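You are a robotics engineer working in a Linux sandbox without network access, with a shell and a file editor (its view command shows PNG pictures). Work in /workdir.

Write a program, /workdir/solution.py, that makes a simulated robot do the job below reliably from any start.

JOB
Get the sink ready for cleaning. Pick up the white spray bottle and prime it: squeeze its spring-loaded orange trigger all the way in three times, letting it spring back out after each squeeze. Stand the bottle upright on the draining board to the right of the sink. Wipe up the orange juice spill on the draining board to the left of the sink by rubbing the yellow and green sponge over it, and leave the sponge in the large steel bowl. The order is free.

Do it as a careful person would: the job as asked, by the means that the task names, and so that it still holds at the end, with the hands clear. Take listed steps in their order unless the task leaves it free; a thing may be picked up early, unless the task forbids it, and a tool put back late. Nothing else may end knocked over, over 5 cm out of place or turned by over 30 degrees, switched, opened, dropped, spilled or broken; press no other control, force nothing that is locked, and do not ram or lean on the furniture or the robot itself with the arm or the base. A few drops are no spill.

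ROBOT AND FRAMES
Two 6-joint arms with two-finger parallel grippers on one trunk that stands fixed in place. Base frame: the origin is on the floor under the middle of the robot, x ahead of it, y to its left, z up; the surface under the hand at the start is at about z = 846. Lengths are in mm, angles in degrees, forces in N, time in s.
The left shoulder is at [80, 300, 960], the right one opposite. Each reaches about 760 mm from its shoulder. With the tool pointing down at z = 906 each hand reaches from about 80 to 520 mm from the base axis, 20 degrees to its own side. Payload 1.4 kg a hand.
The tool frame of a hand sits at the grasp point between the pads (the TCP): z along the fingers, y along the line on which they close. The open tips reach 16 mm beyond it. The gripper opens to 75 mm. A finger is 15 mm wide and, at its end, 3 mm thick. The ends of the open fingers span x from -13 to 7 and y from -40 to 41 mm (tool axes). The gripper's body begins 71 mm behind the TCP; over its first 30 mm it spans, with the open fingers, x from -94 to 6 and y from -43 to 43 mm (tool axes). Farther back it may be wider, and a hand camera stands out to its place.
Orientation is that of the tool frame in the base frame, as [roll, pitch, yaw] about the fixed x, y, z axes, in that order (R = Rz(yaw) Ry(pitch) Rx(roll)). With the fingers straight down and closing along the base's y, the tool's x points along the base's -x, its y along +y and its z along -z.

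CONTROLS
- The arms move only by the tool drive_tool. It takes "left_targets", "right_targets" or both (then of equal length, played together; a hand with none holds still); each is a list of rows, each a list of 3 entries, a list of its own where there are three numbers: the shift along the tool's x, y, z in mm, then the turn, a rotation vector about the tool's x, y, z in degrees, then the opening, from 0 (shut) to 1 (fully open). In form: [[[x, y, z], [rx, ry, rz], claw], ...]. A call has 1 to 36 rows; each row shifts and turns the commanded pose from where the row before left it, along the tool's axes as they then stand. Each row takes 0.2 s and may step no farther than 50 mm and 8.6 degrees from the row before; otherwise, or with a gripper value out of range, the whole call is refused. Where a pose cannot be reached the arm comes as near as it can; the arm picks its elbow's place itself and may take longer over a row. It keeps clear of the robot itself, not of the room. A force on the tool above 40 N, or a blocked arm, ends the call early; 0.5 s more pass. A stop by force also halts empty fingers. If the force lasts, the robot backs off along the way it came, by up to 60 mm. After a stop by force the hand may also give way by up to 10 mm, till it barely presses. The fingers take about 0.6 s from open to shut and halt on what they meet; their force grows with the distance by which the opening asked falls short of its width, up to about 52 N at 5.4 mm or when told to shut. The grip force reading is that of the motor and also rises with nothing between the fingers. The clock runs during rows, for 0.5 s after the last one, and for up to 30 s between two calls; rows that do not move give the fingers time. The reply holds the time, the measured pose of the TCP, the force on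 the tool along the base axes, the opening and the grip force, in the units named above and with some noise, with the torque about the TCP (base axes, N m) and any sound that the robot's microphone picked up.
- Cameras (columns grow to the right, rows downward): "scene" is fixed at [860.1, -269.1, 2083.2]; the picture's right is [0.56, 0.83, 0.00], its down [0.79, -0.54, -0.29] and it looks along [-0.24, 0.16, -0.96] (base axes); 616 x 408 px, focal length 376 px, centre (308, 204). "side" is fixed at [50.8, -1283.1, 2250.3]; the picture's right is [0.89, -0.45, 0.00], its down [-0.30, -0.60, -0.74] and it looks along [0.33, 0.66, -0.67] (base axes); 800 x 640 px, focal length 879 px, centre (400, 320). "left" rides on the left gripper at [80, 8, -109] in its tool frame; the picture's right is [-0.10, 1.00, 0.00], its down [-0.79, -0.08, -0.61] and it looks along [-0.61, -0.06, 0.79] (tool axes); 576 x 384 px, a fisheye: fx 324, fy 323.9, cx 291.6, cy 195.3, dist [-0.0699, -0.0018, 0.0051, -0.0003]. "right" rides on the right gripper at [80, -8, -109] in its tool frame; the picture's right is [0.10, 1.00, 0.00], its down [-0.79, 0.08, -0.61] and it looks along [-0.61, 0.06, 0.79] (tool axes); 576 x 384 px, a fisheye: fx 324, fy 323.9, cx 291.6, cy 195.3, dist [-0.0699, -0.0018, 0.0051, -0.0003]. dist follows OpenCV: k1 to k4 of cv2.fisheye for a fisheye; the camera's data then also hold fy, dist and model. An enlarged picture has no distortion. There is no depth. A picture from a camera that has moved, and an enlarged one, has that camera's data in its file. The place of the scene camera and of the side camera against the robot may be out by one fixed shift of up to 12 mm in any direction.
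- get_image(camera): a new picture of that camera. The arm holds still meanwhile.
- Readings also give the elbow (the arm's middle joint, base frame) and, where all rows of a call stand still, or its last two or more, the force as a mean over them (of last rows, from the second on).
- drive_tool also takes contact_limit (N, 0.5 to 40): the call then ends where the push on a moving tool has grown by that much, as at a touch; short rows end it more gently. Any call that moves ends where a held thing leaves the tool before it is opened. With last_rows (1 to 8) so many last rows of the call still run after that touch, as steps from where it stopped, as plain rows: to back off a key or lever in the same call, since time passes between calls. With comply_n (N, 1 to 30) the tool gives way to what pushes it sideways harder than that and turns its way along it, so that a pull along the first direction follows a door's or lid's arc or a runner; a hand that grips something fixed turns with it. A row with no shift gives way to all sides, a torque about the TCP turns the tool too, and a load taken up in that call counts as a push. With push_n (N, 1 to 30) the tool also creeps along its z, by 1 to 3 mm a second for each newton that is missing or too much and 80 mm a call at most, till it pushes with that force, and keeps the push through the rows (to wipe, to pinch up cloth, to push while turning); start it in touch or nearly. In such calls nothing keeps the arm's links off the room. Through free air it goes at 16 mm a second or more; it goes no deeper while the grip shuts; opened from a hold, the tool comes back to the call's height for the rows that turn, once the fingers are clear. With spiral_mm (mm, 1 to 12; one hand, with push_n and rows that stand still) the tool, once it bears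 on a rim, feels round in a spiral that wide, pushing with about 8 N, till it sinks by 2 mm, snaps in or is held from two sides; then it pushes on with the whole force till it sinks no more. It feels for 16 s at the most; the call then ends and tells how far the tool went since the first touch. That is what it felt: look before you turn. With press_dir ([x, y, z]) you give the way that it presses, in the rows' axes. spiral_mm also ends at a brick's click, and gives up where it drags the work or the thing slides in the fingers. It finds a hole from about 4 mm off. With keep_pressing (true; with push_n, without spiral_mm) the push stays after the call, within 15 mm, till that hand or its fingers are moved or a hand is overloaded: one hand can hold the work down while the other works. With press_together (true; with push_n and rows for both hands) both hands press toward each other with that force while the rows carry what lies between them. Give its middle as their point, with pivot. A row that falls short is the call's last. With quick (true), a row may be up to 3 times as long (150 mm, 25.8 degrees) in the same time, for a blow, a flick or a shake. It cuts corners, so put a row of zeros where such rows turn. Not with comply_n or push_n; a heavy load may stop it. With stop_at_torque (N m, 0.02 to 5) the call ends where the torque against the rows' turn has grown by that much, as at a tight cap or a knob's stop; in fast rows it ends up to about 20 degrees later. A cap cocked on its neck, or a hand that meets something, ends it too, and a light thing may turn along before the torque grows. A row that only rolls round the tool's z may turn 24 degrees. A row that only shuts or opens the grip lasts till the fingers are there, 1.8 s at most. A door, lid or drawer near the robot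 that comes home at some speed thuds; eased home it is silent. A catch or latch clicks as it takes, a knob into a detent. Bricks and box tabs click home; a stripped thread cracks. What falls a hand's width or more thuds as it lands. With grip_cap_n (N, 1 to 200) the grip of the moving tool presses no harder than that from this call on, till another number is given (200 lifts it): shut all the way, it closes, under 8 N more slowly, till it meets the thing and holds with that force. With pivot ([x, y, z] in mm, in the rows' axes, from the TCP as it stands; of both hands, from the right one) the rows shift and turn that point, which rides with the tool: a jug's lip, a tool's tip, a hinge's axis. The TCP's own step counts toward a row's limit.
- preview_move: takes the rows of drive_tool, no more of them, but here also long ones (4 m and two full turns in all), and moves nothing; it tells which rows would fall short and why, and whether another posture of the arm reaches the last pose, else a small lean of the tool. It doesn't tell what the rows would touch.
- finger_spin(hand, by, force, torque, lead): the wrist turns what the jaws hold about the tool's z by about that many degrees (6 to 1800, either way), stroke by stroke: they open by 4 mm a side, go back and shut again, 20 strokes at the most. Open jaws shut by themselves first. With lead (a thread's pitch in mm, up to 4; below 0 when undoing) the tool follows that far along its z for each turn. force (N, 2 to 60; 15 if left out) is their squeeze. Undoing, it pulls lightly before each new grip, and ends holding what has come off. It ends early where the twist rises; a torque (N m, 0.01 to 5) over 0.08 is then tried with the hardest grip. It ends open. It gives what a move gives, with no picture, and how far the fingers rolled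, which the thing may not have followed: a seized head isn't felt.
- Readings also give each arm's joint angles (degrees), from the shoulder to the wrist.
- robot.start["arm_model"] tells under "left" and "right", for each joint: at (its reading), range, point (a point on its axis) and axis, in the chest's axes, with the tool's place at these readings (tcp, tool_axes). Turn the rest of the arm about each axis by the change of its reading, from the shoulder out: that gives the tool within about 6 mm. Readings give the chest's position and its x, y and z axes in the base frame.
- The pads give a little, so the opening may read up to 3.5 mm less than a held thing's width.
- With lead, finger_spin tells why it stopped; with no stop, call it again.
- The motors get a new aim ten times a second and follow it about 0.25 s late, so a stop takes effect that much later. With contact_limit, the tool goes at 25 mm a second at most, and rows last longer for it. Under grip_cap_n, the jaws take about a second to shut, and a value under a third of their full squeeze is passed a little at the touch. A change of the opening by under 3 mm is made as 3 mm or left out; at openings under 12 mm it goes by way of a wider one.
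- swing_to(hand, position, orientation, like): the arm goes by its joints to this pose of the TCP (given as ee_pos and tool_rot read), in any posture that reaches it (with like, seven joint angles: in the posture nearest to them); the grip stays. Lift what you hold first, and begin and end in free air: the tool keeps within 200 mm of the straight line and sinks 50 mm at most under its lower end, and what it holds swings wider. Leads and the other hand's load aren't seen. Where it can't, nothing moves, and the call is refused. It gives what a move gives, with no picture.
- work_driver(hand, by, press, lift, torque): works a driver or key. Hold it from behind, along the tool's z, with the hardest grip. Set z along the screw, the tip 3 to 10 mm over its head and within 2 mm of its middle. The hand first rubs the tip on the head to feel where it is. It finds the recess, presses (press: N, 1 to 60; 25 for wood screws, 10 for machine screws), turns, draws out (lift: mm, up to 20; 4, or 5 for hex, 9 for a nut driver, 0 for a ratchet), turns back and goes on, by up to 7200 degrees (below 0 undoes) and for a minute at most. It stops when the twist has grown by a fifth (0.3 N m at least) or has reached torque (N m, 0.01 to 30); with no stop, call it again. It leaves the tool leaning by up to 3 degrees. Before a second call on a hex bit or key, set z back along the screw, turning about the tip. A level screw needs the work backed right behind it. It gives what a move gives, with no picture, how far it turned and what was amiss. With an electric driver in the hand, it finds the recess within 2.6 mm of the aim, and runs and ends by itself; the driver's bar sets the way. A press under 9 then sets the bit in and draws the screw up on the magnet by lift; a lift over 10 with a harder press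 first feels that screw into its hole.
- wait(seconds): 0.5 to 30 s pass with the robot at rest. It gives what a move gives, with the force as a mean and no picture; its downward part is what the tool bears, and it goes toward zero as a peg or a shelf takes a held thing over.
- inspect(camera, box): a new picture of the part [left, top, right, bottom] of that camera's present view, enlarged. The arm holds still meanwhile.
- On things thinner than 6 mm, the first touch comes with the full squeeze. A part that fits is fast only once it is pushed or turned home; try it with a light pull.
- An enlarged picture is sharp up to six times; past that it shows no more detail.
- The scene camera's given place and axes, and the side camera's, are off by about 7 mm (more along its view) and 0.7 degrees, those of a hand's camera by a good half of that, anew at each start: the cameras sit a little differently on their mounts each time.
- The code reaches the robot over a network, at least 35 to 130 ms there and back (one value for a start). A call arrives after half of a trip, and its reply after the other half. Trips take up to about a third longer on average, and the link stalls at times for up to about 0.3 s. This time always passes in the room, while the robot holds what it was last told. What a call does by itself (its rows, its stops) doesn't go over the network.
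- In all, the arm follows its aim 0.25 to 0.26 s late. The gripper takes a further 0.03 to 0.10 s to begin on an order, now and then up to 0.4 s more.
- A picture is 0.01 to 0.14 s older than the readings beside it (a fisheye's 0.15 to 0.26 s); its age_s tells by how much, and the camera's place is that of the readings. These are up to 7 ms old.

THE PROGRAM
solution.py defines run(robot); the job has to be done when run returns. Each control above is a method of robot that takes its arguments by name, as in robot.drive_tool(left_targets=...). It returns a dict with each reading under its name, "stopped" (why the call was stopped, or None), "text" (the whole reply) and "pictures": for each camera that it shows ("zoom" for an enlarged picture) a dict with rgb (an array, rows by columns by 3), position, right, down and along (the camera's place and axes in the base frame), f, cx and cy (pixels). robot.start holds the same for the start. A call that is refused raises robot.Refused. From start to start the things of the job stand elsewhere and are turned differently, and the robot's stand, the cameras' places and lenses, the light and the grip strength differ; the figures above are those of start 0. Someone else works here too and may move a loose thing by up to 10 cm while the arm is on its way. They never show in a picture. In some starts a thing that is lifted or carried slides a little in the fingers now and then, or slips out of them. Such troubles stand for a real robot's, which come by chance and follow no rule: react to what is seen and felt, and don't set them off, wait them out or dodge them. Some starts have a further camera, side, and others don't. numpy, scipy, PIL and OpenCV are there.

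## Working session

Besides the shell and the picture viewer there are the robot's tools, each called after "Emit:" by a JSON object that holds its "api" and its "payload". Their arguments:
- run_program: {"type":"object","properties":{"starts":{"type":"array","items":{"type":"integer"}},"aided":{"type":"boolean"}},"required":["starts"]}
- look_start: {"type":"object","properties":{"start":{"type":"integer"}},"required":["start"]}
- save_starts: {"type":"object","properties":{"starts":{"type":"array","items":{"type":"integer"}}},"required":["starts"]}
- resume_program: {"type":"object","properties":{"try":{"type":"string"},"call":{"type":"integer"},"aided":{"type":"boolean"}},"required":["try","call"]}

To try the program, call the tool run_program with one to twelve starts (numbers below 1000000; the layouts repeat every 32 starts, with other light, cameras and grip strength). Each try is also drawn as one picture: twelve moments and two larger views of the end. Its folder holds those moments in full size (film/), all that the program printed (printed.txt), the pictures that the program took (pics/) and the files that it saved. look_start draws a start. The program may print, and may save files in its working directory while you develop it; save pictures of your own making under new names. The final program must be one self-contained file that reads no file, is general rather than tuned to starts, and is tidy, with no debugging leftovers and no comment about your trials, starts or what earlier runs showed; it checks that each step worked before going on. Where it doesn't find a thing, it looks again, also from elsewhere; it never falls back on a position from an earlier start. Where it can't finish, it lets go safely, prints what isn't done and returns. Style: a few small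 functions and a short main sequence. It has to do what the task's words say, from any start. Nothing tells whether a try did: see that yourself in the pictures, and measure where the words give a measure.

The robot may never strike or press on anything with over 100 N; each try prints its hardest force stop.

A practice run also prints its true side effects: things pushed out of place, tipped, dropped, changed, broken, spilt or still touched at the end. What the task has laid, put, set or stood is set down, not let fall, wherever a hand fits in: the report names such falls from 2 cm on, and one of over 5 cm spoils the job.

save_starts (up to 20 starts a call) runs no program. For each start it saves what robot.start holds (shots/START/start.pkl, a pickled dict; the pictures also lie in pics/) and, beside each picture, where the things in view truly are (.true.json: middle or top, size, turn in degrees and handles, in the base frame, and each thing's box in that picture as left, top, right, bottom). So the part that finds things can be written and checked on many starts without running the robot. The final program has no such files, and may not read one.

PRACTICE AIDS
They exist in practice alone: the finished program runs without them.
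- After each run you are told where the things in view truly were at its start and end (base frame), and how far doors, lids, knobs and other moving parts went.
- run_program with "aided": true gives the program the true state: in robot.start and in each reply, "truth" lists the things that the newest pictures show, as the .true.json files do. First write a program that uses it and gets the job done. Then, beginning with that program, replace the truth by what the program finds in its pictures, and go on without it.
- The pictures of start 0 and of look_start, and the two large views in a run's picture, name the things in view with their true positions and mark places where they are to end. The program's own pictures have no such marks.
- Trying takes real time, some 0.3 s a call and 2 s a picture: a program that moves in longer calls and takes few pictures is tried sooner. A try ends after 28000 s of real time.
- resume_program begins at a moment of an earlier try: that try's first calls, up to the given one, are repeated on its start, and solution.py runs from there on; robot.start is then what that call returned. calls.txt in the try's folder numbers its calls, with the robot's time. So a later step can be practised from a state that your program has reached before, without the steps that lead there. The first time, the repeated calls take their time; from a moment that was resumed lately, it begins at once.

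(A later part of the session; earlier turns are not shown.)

View /workdir/dev/m.png

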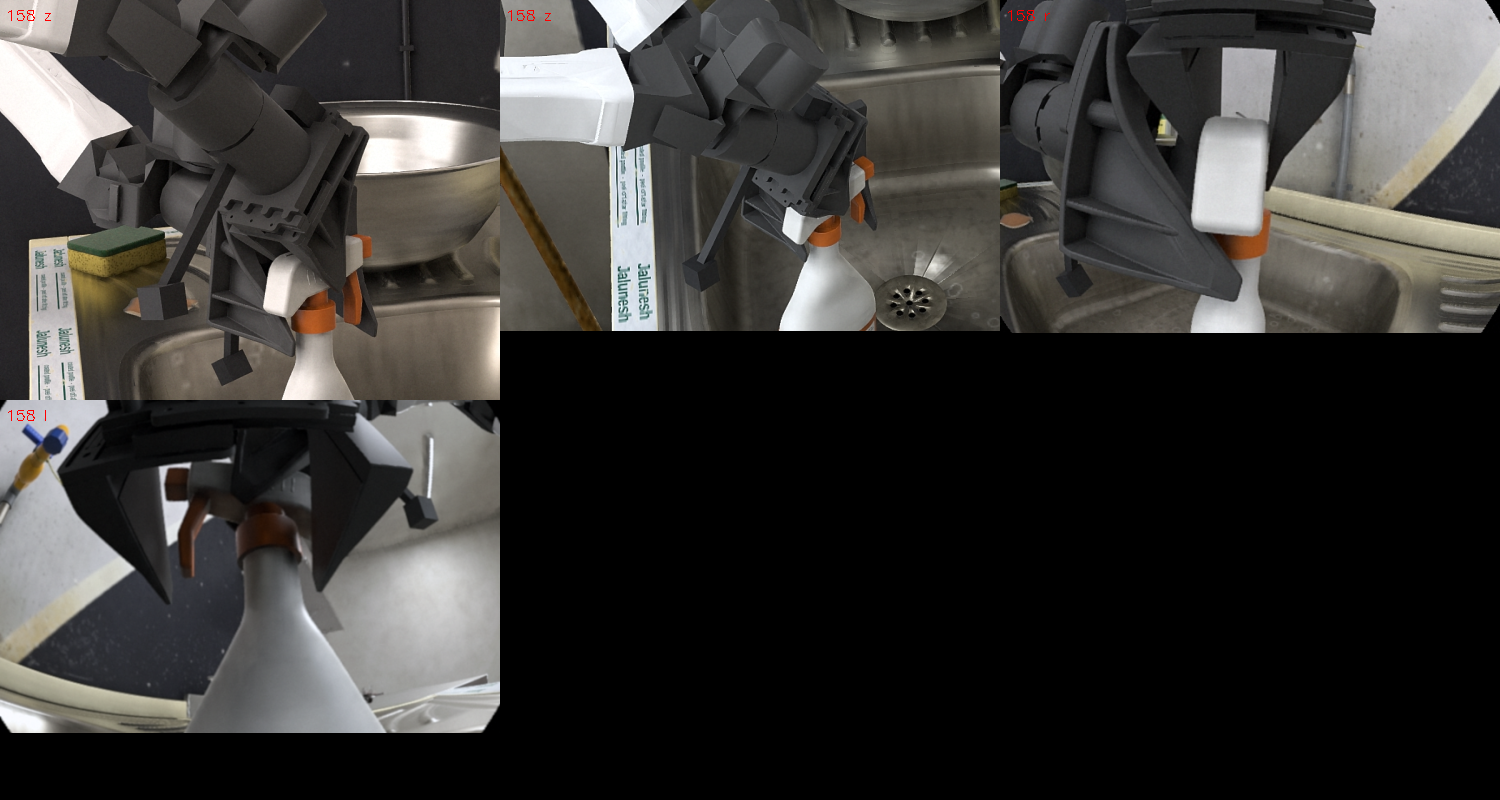

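```bash
cd /workdir && cat src/a_head.py && cat src/f_bottle.py
```

```text
"""Prime the spray bottle, stand it on the right draining board, wipe up the spill, sponge into the bowl.

Lengths are in mm and angles in degrees. The arms' readings are a few degrees off, so every
grasp is steered by what the hand's own camera sees of the thing.
"""
import itertools
from contextlib import suppress
from types import SimpleNamespace

import cv2
import numpy as np
from scipy import ndimage
from scipy.optimize import minimize
from scipy.spatial.transform import Rotation

UP = np.array([0.0, 0.0, 1.0])


class Trouble(Exception):
    """A step cannot be done."""


# ---------------------------------------------------------------- geometry

def turn(yaw, pitch=0.0, roll=0.0):
    return Rotation.from_euler("ZYX", [yaw, pitch, roll], degrees=True).as_matrix()


def aim(yaw, pitch, roll=0.0):
    """Tool axes with the fingers pointing toward yaw and down by pitch."""
    return turn(yaw, pitch, roll) @ turn(0, 90)


def toward(yaw):
    return turn(yaw)[:, 0]


def bearing(v):
    return np.degrees(np.arctan2(v[1], v[0]))


def yaw_of(pose):
    return bearing(pose[1][:, 0])


def yaws_near(pose):
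    return yaw_of(pose) + np.array([-12, 0, 12])


def wrap(angle):
    return (angle + 180) % 360 - 180


def unit(v):
    return v / np.linalg.norm(v, axis=-1, keepdims=True)


def prism(outline, half):
    return np.array([[x, side * half, z] for x, z in outline for side in (-1, 1)], float)


def drum(*rings, count=20):
    t = np.linspace(0, 2 * np.pi, count, endpoint=False)
    return np.vstack([np.c_[a * np.cos(t), b * np.sin(t), z + 0 * t] for z, a, b in rings])


# ---------------------------------------------------------------- shapes of the things

# The bottle as convex parts: origin in the collar, x toward the nozzle.
BOTTLE = [
    ("white", drum((-100, 48, 26), (-48.5, 18.5, 18.5))),
    ("white", drum((-48.5, 18.5, 18.5), (-36, 14, 14))),
    ("white", drum((-36, 14, 14), (-9.5, 14, 14))),
    ("orange", drum((-9.5, 16.4, 16.4), (9.5, 16.4, 16.4))),
    ("orange", drum((9.5, 11, 11), (21, 11, 11))),
    ("white", prism([(-38, 21), (-32.5, 42.5), (-25, 49.5), (40, 51.5), (43, 49), (43, 31), (9, 21)], 12.3)),
    ("white", prism([(-42, 11), (-34, 8.5), (-14.5, 21), (-38, 21)], 11.6)),
    ("orange", prism([(43, 35), (43, 49), (57.5, 49), (57.5, 35)], 7.6)),
    ("orange", prism([(31.5, 28), (39, 30), (46, 4.5), (39.5, 3.5)], 6.6)),
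    ("orange", prism([(39.5, 3.5), (46, 4.5), (44, -17.5), (38.5, -17.5)], 6.6)),
]
COLLAR = 220.0  # the collar's height over the bottle's foot
BOTTLE_WEIGHT = 7.5  # N

# The sponge on each of its four long sides: origin in its middle, x along its length.
SPONGES = [[(colour, prism([(-45, low), (45, low), (45, high), (-45, high)], 30) @ turn(0, 0, roll))
            for colour, low, high in (("yellow", -15, 7), ("green", 7, 15))] for roll in (0, 90, 180, 270)]

# The bowl's wall as radius and height under its rim.
BOWL = np.array([(0, -141), (83, -141), (122, -116), (146, -86), (161, -52), (172, -10), (203, 0)], float)
BOWL_WALL = np.linspace(BOWL[:-1], BOWL[1:], 8).reshape(-1, 2)

# The face of a finger that grips, as x and z of the tool.
FINGER = np.array([(7, 12), (2, 16), (-5, 15), (-37, -28), (-94, -60), (7, -60)], float)

# Balls that cover the hand: x, y, z of the tool and radius.
HAND = np.array([(87, 0, -120, 24), (50, 0, -122, 10), (15, 0, -122, 10), (-44, 0, -120, 32), (-44, 0, -170, 36),
                 (-85, 0, -170, 34), (-44, 0, -235, 36)]
                + [(x, y, -72, 23) for x in (-14, -45, -76) for y in (-44, 44)]
                + [(-25, y, -38, 14) for y in (-46, 46)], float)

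# The sink, from the middle of its basin at the height of the draining boards.
BASIN_DEPTH = 151.0
LEFT_WALL = 605.0
BOWL_RIM = 145.0


# ---------------------------------------------------------------- the bottle

HEAD = np.array([0.0, 0.0, 36.0])  # where the holding hand grips, in the bottle's axes
PINCH = np.array([15.5, 3.0, -25.0])  # where the other hand closes on trigger and neck
SPRAY_YAW = 36.0  # where the nozzle points while priming: across the basin, away from both arms
SPRAY_LIFT = 76.0  # how high over the basin's floor the bottle is primed
SQUEEZES = 3


def head_pose(bottle, grip):
    """The hand's pose on the bottle's head; a grip is a hand, its yaw against the nozzle and its pitch."""
    return bottle[0] + HEAD, aim(yaw_of(bottle) + grip[1], grip[2])


def viewing(pose, back):
    """A pose short of a grip on the head, and low enough for the camera to see the collar under it."""
    return backed(pose, back, 0.5 * back * pose[1][2, 2])


def pinch_pose(bottle):
    """The left hand's pose: from the side and a little from the front, so that the trigger lies deep in the jaws."""
    yaw = yaw_of(bottle) - 10
    return bottle[0] + turn(yaw) @ PINCH, aim(yaw - 90, 6)


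def survey_bottle(site):
    """Look from one place after another till the bottle is found, in the basin or on the right draining board."""
    basin, board = (0, 0, COLLAR - BASIN_DEPTH), (0, -370, COLLAR)
    views = [(site.right, (-200, -130, 200), aim(32, 56), basin), (site.left, (-200, 110, 220), aim(-28, 56), basin)]
    if site.left_looks_first:
        views.reverse()
    site.left_looks_first = not site.left_looks_first
    views.insert(0 if site.squeezes == SQUEEZES else 2, (site.right, (-290, -260, 280), aim(-25, 48), board))
    for hand, place, axes, middle in views:
        travel(site, hand, (site.sink + place, axes))
        score, bottle = find_bottle(hand.look(), site.sink + middle)
        dbg_fit(hand, "survey", score, bottle)
        if score > 300:
            return bottle
        park(site, hand)
    raise Trouble("no upright bottle is seen")


def sight_bottle(hand, bottle, within):
    """The bottle's pose as this hand sees it now."""
    score, position, axes, _ = search_shape(hand.look(), [BOTTLE], bottle_colours, bottle[0], yaws_near(bottle))
    dbg_fit(hand, "sight", score, (position, axes))
    if score < 150 or np.linalg.norm(position - bottle[0]) > within:
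        raise Trouble("the bottle is not where it was")
    return position, axes


def stage_pose(site, grip, yaw):
    """The hand's pose with the bottle standing in the near part of the basin, its nozzle toward yaw."""
    bottle = site.sink + [-95, -60, COLLAR - BASIN_DEPTH], turn(yaw)
    return head_pose(bottle, (grip[0], 180 * round(grip[1] / 180), grip[2]))


def way_out(site, pitch):
    """The right hand's poses with the bottle: priming, over the basin's edge, over the draining board and on it."""
    stations = ((-115, -105, SPRAY_LIFT - BASIN_DEPTH, SPRAY_YAW),
                (-120, -110, 40, 28), (-80, -380, 40, 0), (-80, -380, 0, 0))
    return [head_pose((site.sink + [x, y, COLLAR + z], turn(yaw)), (site.right, 0, pitch)) for x, y, z, yaw in stations]


def can_prime(site, grip):
    """Whether the right hand holds the head from behind, leaving the trigger free, and gets to the board that way."""
    hand, yaw, pitch = grip
    return hand is site.right and abs(yaw) < 90 and pitch > 20 and leeway(site, hand, *way_out(site, pitch)) > 12


def grip_room(site, hand, pose):
    return leeway(site, hand, pose, viewing(pose, 45), viewing(pose, 90), backed(pose, 0, 40))


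def best_turn(site, grip):
    """How far from the priming direction the nozzle stays if the bottle is turned with this grip."""
    def cost(off):
        return abs(off) + 50 * max(0, 12 - grip_room(site, grip[0], stage_pose(site, grip, SPRAY_YAW + off)))

    return min(range(-180, 180, 6), key=cost)


def plan_grip(site, bottle):
    """The grip that brings the nozzle closest to the priming direction, the yaw it gets to and the room to spare."""
    plans = []
    for hand, end, pitch in itertools.product((site.right, site.left), (0, 180), (45, 40, 35, 30, 22, 15, 8)):
        off = best_turn(site, (hand, end, pitch))
        handicap = abs(off) + 100 * (not can_prime(site, (hand, end, pitch))) - 0.4 * min(pitch, 80 - pitch)
        handicap += 3 * site.tried.count((hand, pitch))
        for skew in (0, -12, 12, -22, 22, -30, 30):
            grip = hand, end + skew, pitch
            spare = grip_room(site, hand, head_pose(bottle, grip))
            cost = handicap + 0.02 * skew**2 - 0.3 * min(spare, 25) + 30 * max(0, 8 - spare)
            plans.append((cost, grip, SPRAY_YAW + off, spare))
    return min(plans, key=lambda plan: plan[0])[1:]


def approach_bottle(site, bottle):
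    """Bring a hand before the head, planning anew from what it sees there."""
    grip, yaw, spare = plan_grip(site, bottle)
    for _ in range(3):
        hand, end, pose = grip[0], grip[1], head_pose(bottle, grip)
        dbg("plan", hand.side, grip[1:], yaw, spare)
        park(site, site.left if hand is site.right else site.right)
        hover = max((viewing(pose, back) for back in range(130, 89, -10)), key=lambda p: min(25, clearance(site, p)))
        travel(site, hand, backed(hover, 0, 45))
        hand.go(hover)
        bottle = sight_bottle(hand, bottle, 140)
        grip, yaw, spare = plan_grip(site, bottle)
        if grip[0] is hand and abs(grip[1] - end) < 90:
            break
        hand.go(backed(hover, 0, 45))
    dbg("plan", grip[0].side, grip[1:], yaw, spare)
    site.tried.append((grip[0], grip[2]))
    if spare < -10 or grip[0] is not hand:
        raise Trouble("the bottle is out of reach")
    return bottle, grip, yaw


def take_bottle(bottle, grip):
    """Close a hand on the flat sides of the head."""
    hand = grip[0]
    for back in (85, 40):
        hand.steer(viewing(head_pose(bottle, grip), back), within=5, tries=2)
        bottle = sight_bottle(hand, bottle, 30)
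    hand.steer(head_pose(bottle, grip), within=4, tries=2)
    hand.steer(head_pose(sight_bottle(hand, bottle, 20), grip), tries=2)
    hand.grip(0, 12)
    if not 18 < hand.grip(0) < 29:
        raise Trouble("the fingers did not close on the bottle's head")
    hand.rest = hand.goal


def carry_bottle(hand, stand):
    """Take up the bottle's weight and carry it low over the basin's floor to above a pose in which it would stand."""
    hand.force = BOTTLE_WEIGHT * UP
    hand.go(hand.goal, backed(hand.goal, 0, 35), backed(stand, 0, 35), step=20)
    if not hand.holds():
        raise Trouble("the bottle slipped out of the fingers")
    hand.rest = stand


def prime(site):
    """Squeeze the trigger toward the neck with the left hand, and let it spring back each time."""
    hand, bottle = site.left, (site.right.position - HEAD, turn(SPRAY_YAW))
    travel(site, hand, backed(pinch_pose(bottle), 110, 60))
    hand.go(backed(pinch_pose(bottle), 110, 10))
    yaws = []
    for back, within in ((65, 70), (35, 25), (0, 20)):
        bottle = sight_bottle(hand, bottle, within)
        yaws.append(yaw_of(bottle))
        bottle = bottle[0], turn(np.median(yaws))
        hand.steer(backed(pinch_pose(bottle), back), within=3)
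    dbg_pinch(site, bottle)
    while site.squeezes < SQUEEZES:
        width = hand.grip(0, 50)
        full = 40 < width < (56 if "click" in hand.reply["text"] else 53)  # it clicks well before its stop
        dbg_pinch(site, bottle)
        hand.grip(1)
        hand.pause(2)
        dbg_back(site)
        if not full:
            raise Trouble("the trigger did not go all the way in")
        site.squeezes += 1
    withdraw(site, hand)


def bottle_move(site):
    """One move with the bottle: turn it in the basin, or prime it and stand it on the board. True if it is there."""
    bottle = survey_bottle(site)
    off = bottle[0] - site.sink - [0, -385, COLLAR]
    if site.squeezes == SQUEEZES and np.all(abs(off) < [160, 110, 50]):
        return True
    bottle, grip, yaw = approach_bottle(site, bottle)
    hand = grip[0]
    take_bottle(bottle, grip)
    if can_prime(site, grip):
        spraying, *way, stand = way_out(site, grip[2])
        carry_bottle(hand, backed(spraying, 0, -SPRAY_LIFT))
        hand.go(spraying, step=20)
        dbg_state(hand, "lifted")
        if site.squeezes < SQUEEZES:
            prime(site)
        hand.go(*way, step=20)
    else:
        stand = stage_pose(site, grip, yaw)
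        carry_bottle(hand, stand)
    dbg_state(hand, "over")
    set_down(hand, stand)
    site.tried = []
    withdraw(site, hand)
    return False
```

```bash
cd /workdir && cat dev/x_pinch.py; cat dev/build.sh dev/final.sh; cat src/h_main.py
```

```text
def run(robot):
    h=Hand(robot,'left'); h.pause(); base=h.pose
    b=(np.array([502.3,-167,989.5]),turn(35.6)); goal=pinch_pose(b)
    for back in (25,20,15,10,5,0):
        h.steer(backed(goal,back),within=2); picture(robot,'left'); t=TRUTH['spray bottle']
        print('TEST',back,h.position,t['centre'],t['yaw'],t['tilt'],h.reply['right_ee_pos'],h.reply['right_tool_rot'])
    p=b[0]+[-30,30,60]
    for cam in robot.start.get('pictures',{}): print('cam',cam)
    for cam in ('side','scene'):
        try: pic=picture(robot,cam)
        except Exception as e: continue
        u,v=project(pic,p); k=150*pic['f']/np.linalg.norm(p-pic['position'])
        r=robot.inspect(camera=cam,box=[int(u-k),int(v-k),int(u+k),int(v+k)]); note('z',im=r['pictures']['zoom']['rgb'])
    note('r',im=picture(robot,'right')['rgb'][::-1,::-1]); note('l',im=picture(robot,'left')['rgb'][::-1,::-1])
cd /workdir; cat src/[a-y]_*.py dev/dbg.py $1 > solution.py; python3 -m py_compile solution.py
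cd /workdir; cat src/[a-y]_*.py | grep -vE '^\s*(dbg|dbg_[a-z]+|note)\(' > solution.py; python3 -m py_compile solution.py
grep -nE 'dbg|note\(|TRUTH|truth' solution.py
python3 - <<'P'
import ast,builtins
s=open('/workdir/solution.py').read(); t=ast.parse(s)
for i,l in enumerate(s.split('\n'),1):
    if len(l)>120: print('long',i,len(l))
used={n.id for n in ast.walk(t) if isinstance(n,ast.Name) and isinstance(n.ctx,ast.Load)}|{n.attr for n in ast.walk(t) if isinstance(n,ast.Attribute) and isinstance(n.ctx,ast.Load)}
for n in ast.walk(t):
    if isinstance(n,(ast.FunctionDef,ast.ClassDef)) and n.name not in used and n.name not in('run','__init__'): print('unused def',n.name)
    if isinstance(n,ast.Attribute) and isinstance(n.ctx,ast.Store) and n.attr not in used: print('unused attr',n.attr)
    if isinstance(n,ast.FunctionDef):
        L={m.id for m in ast.walk(n) if isinstance(m,ast.Name) and isinstance(m.ctx,ast.Load)}
        S={m.id for m in ast.walk(n) if isinstance(m,ast.Name) and isinstance(m.ctx,ast.Store)}|{a.arg for a in n.args.args}
        for x in S-L-{'_','self'}: print('unused local',n.name,x)
for n in t.body:
    if isinstance(n,ast.Assign):
        for x in n.targets:
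            if isinstance(x,ast.Name) and x.id not in used: print('unused const',x.id)
    if isinstance(n,(ast.Import,ast.ImportFrom)):
        for a in n.names:
            if (a.asname or a.name) not in used: print('unused import',a.name)
print(len(s.split('\n')),'lines')
P


# ---------------------------------------------------------------- the job

def set_up(robot):
    """Take the hands out of the cameras' way and place the sink; the bowl is first looked for on its left board."""
    site = SimpleNamespace(robot=robot, left=Hand(robot, "left"), right=Hand(robot, "right"),
                           left_looks_first=False, tried=[], squeezes=0, spill=None, wiped=None)
    top = (site.left.position[2] + site.right.position[2]) / 2 - 38
    for hand in (site.left, site.right):
        with suppress(Trouble):
            hand.go((hand.position + [-60, 0, 25], hand.axes), park_pose(hand))
        hand.calibrate()
    cameras = [camera for camera in ("scene", "side") if camera in robot.start["pictures"]]
    site.sink = find_sink([picture(robot, camera) for camera in cameras], top)
    dbg("sink", site.sink, TRUTH.get("right draining board", {}).get("top"), "lens", site.left.lens_error, site.right.lens_error)
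    site.bowl = site.sink + [50, 400, BOWL_RIM]
    return site


def bowl_move(site):
    survey_bowl(site)
    return True


def keep_at(site, move, tries):
    """Repeat a move till it finds its work done; after any trouble, let go and look afresh."""
    for _ in range(tries):
        try:
            if move(site):
                for hand in (site.left, site.right):
                    park(site, hand)
                return True
        except Trouble as trouble:
            print(f"Trying again: {trouble}.")
            dbg_zoom(site.left.robot, site.sink, "trouble", 400)
            for hand in (site.left, site.right):
                let_go(site, hand)
    return False


def run(robot):
    site = set_up(robot)
    keep_at(site, bowl_move, 2)
    stood = keep_at(site, bottle_move, 10)
    laid = keep_at(site, sponge_move, 8)
    for done, step in ((site.squeezes == SQUEEZES, "priming the bottle"),
                       (stood, "standing the bottle on the right draining board"),
                       (site.wiped, "wiping up the spill"),
                       (laid, "leaving the sponge in the bowl")):
        if not done:
            print(f"Not done: {step}.")
```

```bash
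cd /workdir && ls runs | tail -15; grep -E 'plan|pinch|lifted' runs/030_start158/dbg.txt | cut -c1-260; cat runs/031*/dbg.txt | cut -c1-260; ls runs/031*
```

```text
028_start145
028_start147
028_start148
029_start143
030_start142
030_start143
030_start149
030_start151
030_start152
030_start153
030_start154
030_start155
030_start158
030_start161
031_start158
plan right (0, 35) 36.0 26.416791576038577
plan right (0, 40) 36.0 18.95944640195188
lifted [ 509.4 -143.1 1007.5] bottle [[501.0, -147.0, 883.0], -144.0, 2] sponge [394.0, 422.0, 863.0] [875.0, 850.0, 851.0, 876.0] bowl [[675.0, 371.0, 919.0], 0]
  l t84.2 n1 p[ 504.4 -134.7  966.8] e[-64.2   6.   -0.1] lag[-0.2 -0.5  0.3] [-0.2  0.   0.1] w74.9 g0.2 f[-5.4  5.   0.6]  
TEST 25 [ 504.4 -134.7  966.8] [501.0, -147.0, 885.0] -144.0 2 [509.5, -143.3, 1009.3] [179.7, 49.8, -144.3]
  l t85.5 n1 p[ 506.5 -139.4  966.5] e[-64.1   6.1  -0.1] lag[-0.1 -0.3  0.1] [-0.3 -0.1  0.1] w74.9 g0.1 f[-6.7  5.6  0.8]  
TEST 20 [ 506.5 -139.4  966.5] [501.0, -147.0, 886.0] -144.0 2 [509.6, -143.4, 1009.4] [179.8, 49.8, -144.3]
  l t86.5 n1 p[ 509.2 -142.7  965.2] e[-64.2   6.2  -0.2] lag[-0.7 -1.4  0.9] [-0.2 -0.2  0.2] w74.9 g0.0 f[-5.3  5.1  0.7]  
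TEST 15 [ 509.2 -142.7  965.2] [503.0, -150.0, 886.0] -144.0 2 [510.1, -144.4, 1009.6] [-179.9, 49.8, -144.2]
  l t87.4 n1 p[ 511.2 -146.6  964.8] e[-64.3   6.3  -0.2] lag[-0.5 -2.   0.7] [-0.1 -0.3  0.2] w74.9 g0.0 f[-4.5  5.2  0.8]  
  l t88.2 n1 p[ 511.4 -147.2  964.5] e[-64.3   6.4  -0.2] lag[-1.1 -3.1  1.6] [-0.2 -0.6  0.4] w74.9 g0.0 f[-5.   6.1  0.4]  
TEST 10 [ 511.4 -147.2  964.5] [505.0, -155.0, 886.0] -145.0 2 [511.2, -148.0, 1009.5] [-179.1, 49.7, -144.0]
  l t89.2 n1 p[ 513.4 -151.5  963.9] e[-64.3   6.4  -0.2] lag[-1.  -3.2  1.7] [-0.2 -0.6  0.4] w74.9 g0.0 f[-5.6  7.3 -0.6]  
  l t90.1 n1 p[ 513.5 -152.   963.2] e[-64.3   6.3  -0.3] lag[-1.5 -4.   3.3] [-0.2 -0.8  0.6] w74.9 g0.0 f[-5.2  6.3  1.3]  
  l t90.9 n1 p[ 513.5 -152.4  963.4] e[-64.2   6.3  -0.2] lag[-2.1 -4.5  4.6] [-0.4 -1.1  0.8] w74.9 g0.0 f[-2.3  5.2  1.3]  
TEST 5 [ 513.5 -152.4  963.4] [507.0, -160.0, 886.0] -145.0 2 [512.7, -151.5, 1009.7] [-178.3, 49.6, -143.8]
  l t91.9 n1 p[ 515.1 -156.4  963. ] e[-64.4   6.   -0.1] lag[-1.5 -5.   4.5] [-0.2 -0.8  0.7] w74.9 g0.1 f[-6.   7.3  0.6]  
TEST 0 [ 515.1 -156.4  963. ] [509.0, -165.0, 886.0] -146.0 2 [514.3, -155.3, 1009.6] [-177.5, 49.4, -143.6]
calls.txt
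dbg.txt
film
film.png
log.pkl
pics
printed.txt
solution.py
```

View /workdir/dev/m.png

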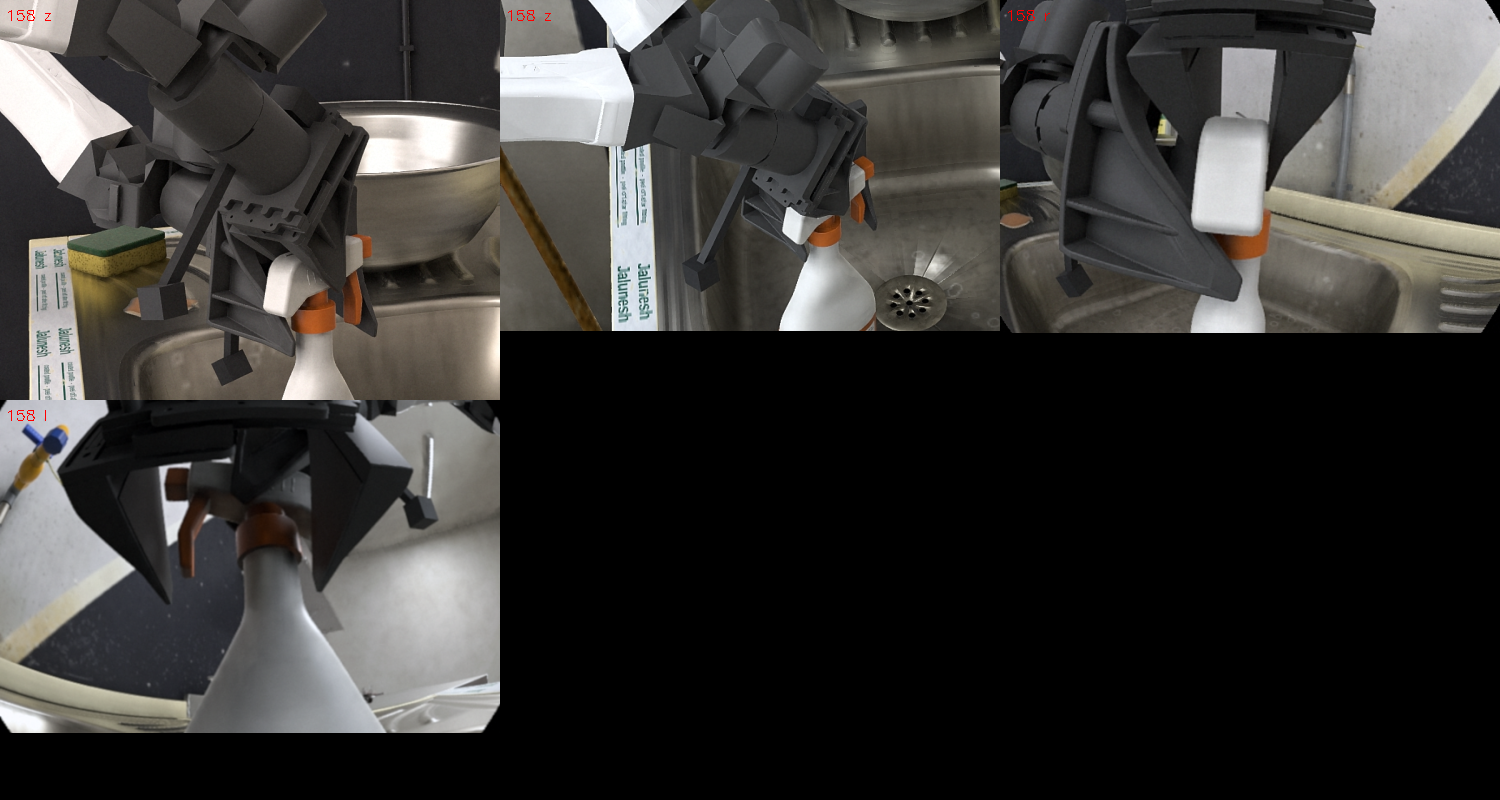

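```bash
cd /workdir && cat src/d_hand.py; cat dev/lib.py; cat dev/pp.py
```

```text
# ---------------------------------------------------------------- the arms

def shoulder_base(side):
    return np.array([60, 300 if side == "left" else -300, 960])


def posture(side, pose):
    """The arm at a pose: how far it is from its limits (mm of reach or degrees), and its soft joints.

    The joints are listed from the hand inward, each as a point, an axis and a stiffness (N m / rad).
    """
    position, axes = pose
    base, wrist = shoulder_base(side), position - axes @ [43.6, 0, 166.5]
    plane = turn(bearing(wrist - base))
    x, y, z = (plane.T @ axes).T
    link = np.arctan2(-z[2], z[0])
    across = -np.array([np.sin(link), 0, np.cos(link)])
    shoulder, carpus = base + 20 * plane[:, 0], wrist - 74 * plane @ [np.cos(link), 0, -np.sin(link)]
    out, _, up = (carpus - shoulder) @ plane
    upper, fore, span = 264.0, 252.3, np.hypot(out, up)
    rise = np.arctan2(up, out) + np.arccos(np.clip((upper**2 + span**2 - fore**2) / (2 * upper * span), -1, 1))
    bend = np.pi - np.arccos(np.clip((upper**2 + fore**2 - span**2) / (2 * upper * fore), -1, 1))
    elbow = shoulder + upper * plane @ [np.cos(rise), 0, np.sin(rise)]
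    pitch, yaw, roll, bend = np.degrees([link + rise - bend, np.arcsin(z[1]), np.arctan2(across @ y, across @ x), bend])
    slack = min(upper + fore - span, 88 - abs(pitch - 13.8), 75 - abs(yaw), 118 - abs(roll), 150 - bend)
    return slack, [(wrist, axes[:, 2], 10), (wrist, plane @ across, 10), (carpus, plane[:, 1], 10),
                   (elbow, plane[:, 1], 80), (shoulder, plane[:, 1], 80)]


def braced(side, pose, force):
    """The pose to command for the hand to stay at a pose while it exerts a force."""
    position, axes = pose
    for point, axis, stiffness in posture(side, pose)[1]:
        bend = Rotation.from_rotvec(axis * (axis @ np.cross(pose[0] - point, force)) / (1000 * stiffness)).as_matrix()
        position, axes = point + bend @ (position - point), bend @ axes
    return position, axes


def between(start, end, share):
    swing = Rotation.from_matrix(start[1].T @ end[1]).as_rotvec()
    return start[0] + share * (end[0] - start[0]), start[1] @ Rotation.from_rotvec(share * swing).as_matrix()


def legs(start, end, length, angle):
    """Poses along the straight way to a pose, no farther apart than a length and an angle."""
    swing = np.degrees(Rotation.from_matrix(start[1].T @ end[1]).magnitude())
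    count = int(max(np.linalg.norm(end[0] - start[0]) / length, swing / angle)) + 1
    return [between(start, end, (k + 1) / count) for k in range(count)]


def backed(pose, back=0.0, up=0.0):
    return pose[0] - back * pose[1][:, 2] + up * UP, pose[1]


class Hand:
    """An arm with its gripper. A pose is a position and the tool's axes.

    The joints are soft: the command is braced for the force that the hand is to exert,
    and trimmed by what the hand was last seen to fall short.
    """

    def __init__(self, robot, side):
        self.robot, self.side, self.claw = robot, side, 1.0
        self.lens_error, self.held, self.rest = np.zeros(3), [], None
        self.read(robot.start)
        self.command = self.goal = self.pose
        self.relax()

    def relax(self):
        self.force, self.trim = np.zeros(3), (np.zeros(3), np.eye(3))

    def read(self, reply):
        self.position = np.array(reply[self.side + "_ee_pos"], float)
        self.axes = turn(*reply[self.side + "_tool_rot"][::-1])
        self.pose = self.position, self.axes
        self.width, self.squeeze = reply[self.side + "_gripper_width"], reply[self.side + "_gripper_force"]
        self.reply = reply

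    def drive(self, rows, **options):
        """Play rows. False if they were cut short for the loss of a thing that the fingers still hold."""
        for first in range(0, len(rows), 36):
            try:
                self.read(self.robot.drive_tool(**{self.side + "_targets": rows[first:first + 36]}, **options))
                stopped = self.reply["stopped"]
            except self.robot.Refused as refusal:
                stopped = f"refused: {refusal}"
            if stopped:
                self.command = self.goal = self.pose
                if "left the tool" in stopped and self.holds():
                    return False
                raise Trouble(stopped.split(";")[0])
            if "out of reach" in self.reply["text"]:
                self.command, self.goal = braced(self.side, self.pose, self.force), self.pose
                if self.force.any():
                    raise Trouble(f"the {self.side} hand does not reach far enough")
                break
        return True

    def pause(self, rows=1, **options):
        with suppress(Trouble):
            self.drive([[[0, 0, 0], [0, 0, 0], self.claw]] * rows, **options)

    def rows_to(self, pose, step):
        """The rows for a straight line to a pose, with step mm to a row."""
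        rows = []
        for self.goal in legs(self.goal, pose, step, step / 5):
            position, axes = braced(self.side, self.goal, self.force)
            for ahead in legs(self.command, (position + self.trim[0], self.trim[1] @ axes), min(2 * step, 48), 8):
                shift = (ahead[0] - self.command[0]) @ self.command[1]
                swing = Rotation.from_matrix(self.command[1].T @ ahead[1]).as_rotvec(degrees=True)
                rows.append([shift.tolist(), swing.tolist(), self.claw])
                self.command = ahead
        return rows

    def go(self, *poses, step=35.0):
        for _ in range(6):
            if self.drive([row for pose in poses for row in self.rows_to(pose, step)]):
                return
        raise Trouble(f"the {self.side} hand has no firm hold")

    def steer(self, pose, within=2.0, tries=3, step=20.0):
        """Go to a pose and work off what the joints' friction leaves."""
        for _ in range(tries):
            self.go(pose, step=step)
            miss = pose[0] - self.position
            if np.linalg.norm(miss) < within:
                break
            swing = between(self.pose, pose, 0.8)[1] @ self.axes.T
            self.trim = np.clip(self.trim[0] + 0.8 * miss, -20, 20), swing @ self.trim[1]

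    def grip(self, claw, force=200):
        self.claw = claw
        self.pause(2, grip_cap_n=force)
        return self.width

    def holds(self):
        return self.claw < 1 and self.width > 12 and self.squeeze > 2

    def look(self):
        """A picture from the hand's camera, with the hand itself marked as hiding the view."""
        self.pause()
        pic = picture(self.robot, self.side)
        pic["position"] = pic["position"] + self.axes @ self.lens_error
        hull = [prism([(7, -68), (7, -90), (-94, -90), (-94, -68)], 60), *self.held]
        for side in (-1, 1):
            inner = np.insert(FINGER, 1, side * (self.width / 2 - 1), axis=1)
            hull.append(np.vstack([inner, inner + np.outer(10 - 0.33 * FINGER[:, 1], [0, side, 0])]))
        for part in hull:
            dense = self.position + np.linspace(part[:, None], part[None], 6).reshape(-1, 3) @ self.axes.T
            cv2.fillConvexPoly(pic["seen"], cv2.convexHull(np.int32(project(pic, dense))), 0)
        return pic

    def calibrate(self):
        """Find from the outline of the open fingers how the camera sits on its mount."""
        self.pause()
        pic = picture(self.robot, self.side)
        finger = np.vstack([edge([-8.8, 37.5, 12], [-41.8, 37.5, -38], [0, -0.9, 0], 16),
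                            edge([3, 37.5, 14], [-0.5, 37.5, 15], [0, -0.9, 0], 5),
                            edge([7, 39.7, 10], [7, 42.7, -6], [0, 1.1, 0], 8),
                            edge([7, 43.5, -12], [7, 58.5, -50], [0, 1.1, 0], 16)])
        pairs = self.position + np.vstack([finger, finger * [1, -1, 1]]) @ self.axes.T
        axes = np.array([pic["right"], pic["down"], pic["along"]])
        shift, _ = match_edges(pic, pairs, lattice((9, 9, 18), (0.6, 0.9, 1.5)) @ axes)
        shift, score = match_edges(pic, pairs, shift + lattice((1.2, 1.2, 3), (0.3, 0.3, 0.5)) @ axes)
        dbg("lens", self.side, -axes @ shift, round(score, 2))
        if score > 0.45:
            self.lens_error = -shift @ self.axes


def clearance(site, pose):
    """The least gap between the hand and the bowl, the wall or the top of the sink."""
    balls = pose[0] + HAND[:, :3] @ pose[1].T
    off = balls - site.bowl
    to_bowl = np.hypot(np.hypot(off[:, :1], off[:, 1:2]) - BOWL_WALL[:, 0], off[:, 2:] - BOWL_WALL[:, 1]).min(1)
    return min(np.min([to_bowl, site.sink[1] + LEFT_WALL - balls[:, 1], balls[:, 2] - site.sink[2]], 0) - HAND[:, 3])


def leeway(site, hand, *poses):
    return min(min(posture(hand.side, pose)[0], clearance(site, pose)) for pose in poses)


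def travel(site, hand, pose):
    """Go to a pose, bending the way up and back as far as it takes to keep the hand clear."""
    if np.linalg.norm(hand.command[0] - hand.position) > 15 + np.linalg.norm(hand.trim[0]):
        hand.command = hand.pose
    middle = between(hand.goal, pose, 0.5)
    enough = min(20, leeway(site, hand, hand.goal, pose) - 3)

    def merit(via):
        room = leeway(site, hand, *legs(hand.goal, via, 30, 10), *legs(via, pose, 30, 10))
        return min(room, enough) - 0.01 * np.linalg.norm(via[0] - middle[0])

    hand.go(max(((middle[0] + [x, 0, z], middle[1]) for x in (0, -50, 50) for z in (0, 50, 100)), key=merit), pose)


def park_pose(hand):
    return np.array([280, 300 if hand.side == "left" else -300, 1040]), aim(0, 60)


def park(site, hand):
    if np.linalg.norm(hand.position - park_pose(hand)[0]) > 20:
        travel(site, hand, park_pose(hand))


def set_down(hand, pose):
    """Bring what the hand holds over a pose, lower it, ease its weight onto what lies below, and open."""
    hand.rest = pose
    hand.go(backed(pose, 0, max(30, hand.goal[0][2] - pose[0][2])), step=20)
    rows = hand.rows_to(backed(pose, 0, 30), 15) + hand.rows_to(pose, 6)
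    hand.relax()
    hand.drive(rows + hand.rows_to(pose, 6))
    dbg_state(hand, "landed")
    hand.go((hand.position - 2 * UP, pose[1]), step=8)
    dbg_state(hand, "stood")
    hand.grip(1)


def withdraw(site, hand):
    """Draw the open hand back from a thing, more steeply where something is in the way, and park it."""
    hand.relax()
    hand.held, hand.rest = [], None
    poses = [backed(hand.goal, 80, up) for up in (0, 50, 100)]
    hand.go(max(poses, key=lambda pose: min(clearance(site, pose), 5)), step=25)
    hand.go(backed(hand.goal, 0, 35))
    park(site, hand)


def let_go(site, hand):
    """Put back whatever a hand still holds and take the hand away."""
    hand.pause()
    if hand.holds() and hand.rest:
        with suppress(Trouble):
            set_down(hand, hand.rest)
    hand.command = hand.goal = hand.pose
    hand.grip(1)
    if np.linalg.norm(hand.position - park_pose(hand)[0]) > 20:
        with suppress(Trouble):
            withdraw(site, hand)
import glob
src=''.join(open(f).read() for f in sorted(glob.glob('/workdir/src/[a-y]_*.py')))
def _n(*a,**k): pass
dbg=note=dbg_juice=dbg_fit=dbg_bowl=_n
exec(compile(src,'src','exec'))
np.set_printoptions(precision=1,suppress=True,linewidth=170)
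import glob,re,sys,numpy as np
np.set_printoptions(precision=0,suppress=True)
for d in sorted(glob.glob('runs/'+sys.argv[1]+'*')):
    L=open(d+'/dbg.txt').read().split('\n')
    for i,l in enumerate(L):
        if l.startswith('trigger -0.0 7'):
            s=[x for x in L[:i] if x.startswith('sight')][-1]; p=[x for x in L[:i] if x.startswith('plan')][-1]
            a=np.array(eval(re.search(r'truth (\[.*?\])',s)[1])); b=np.array(eval(re.search(r"'centre': (\[.*?\])",l)[1]))
            N=[x for x in L[i+1:] if x.startswith('trigger')][:3]; c=np.array(eval(re.search(r"'centre': (\[.*?\])",N[0])[1]))
            R=np.array([[.81,.59,0],[.59,-.81,0],[0,0,1]])
            print(d[5:],p[11:19],'approach',R@(b-a),'squeeze',R@(c-b),[n[8:17] for n in N],re.search(r'score \d+',s)[0])
```

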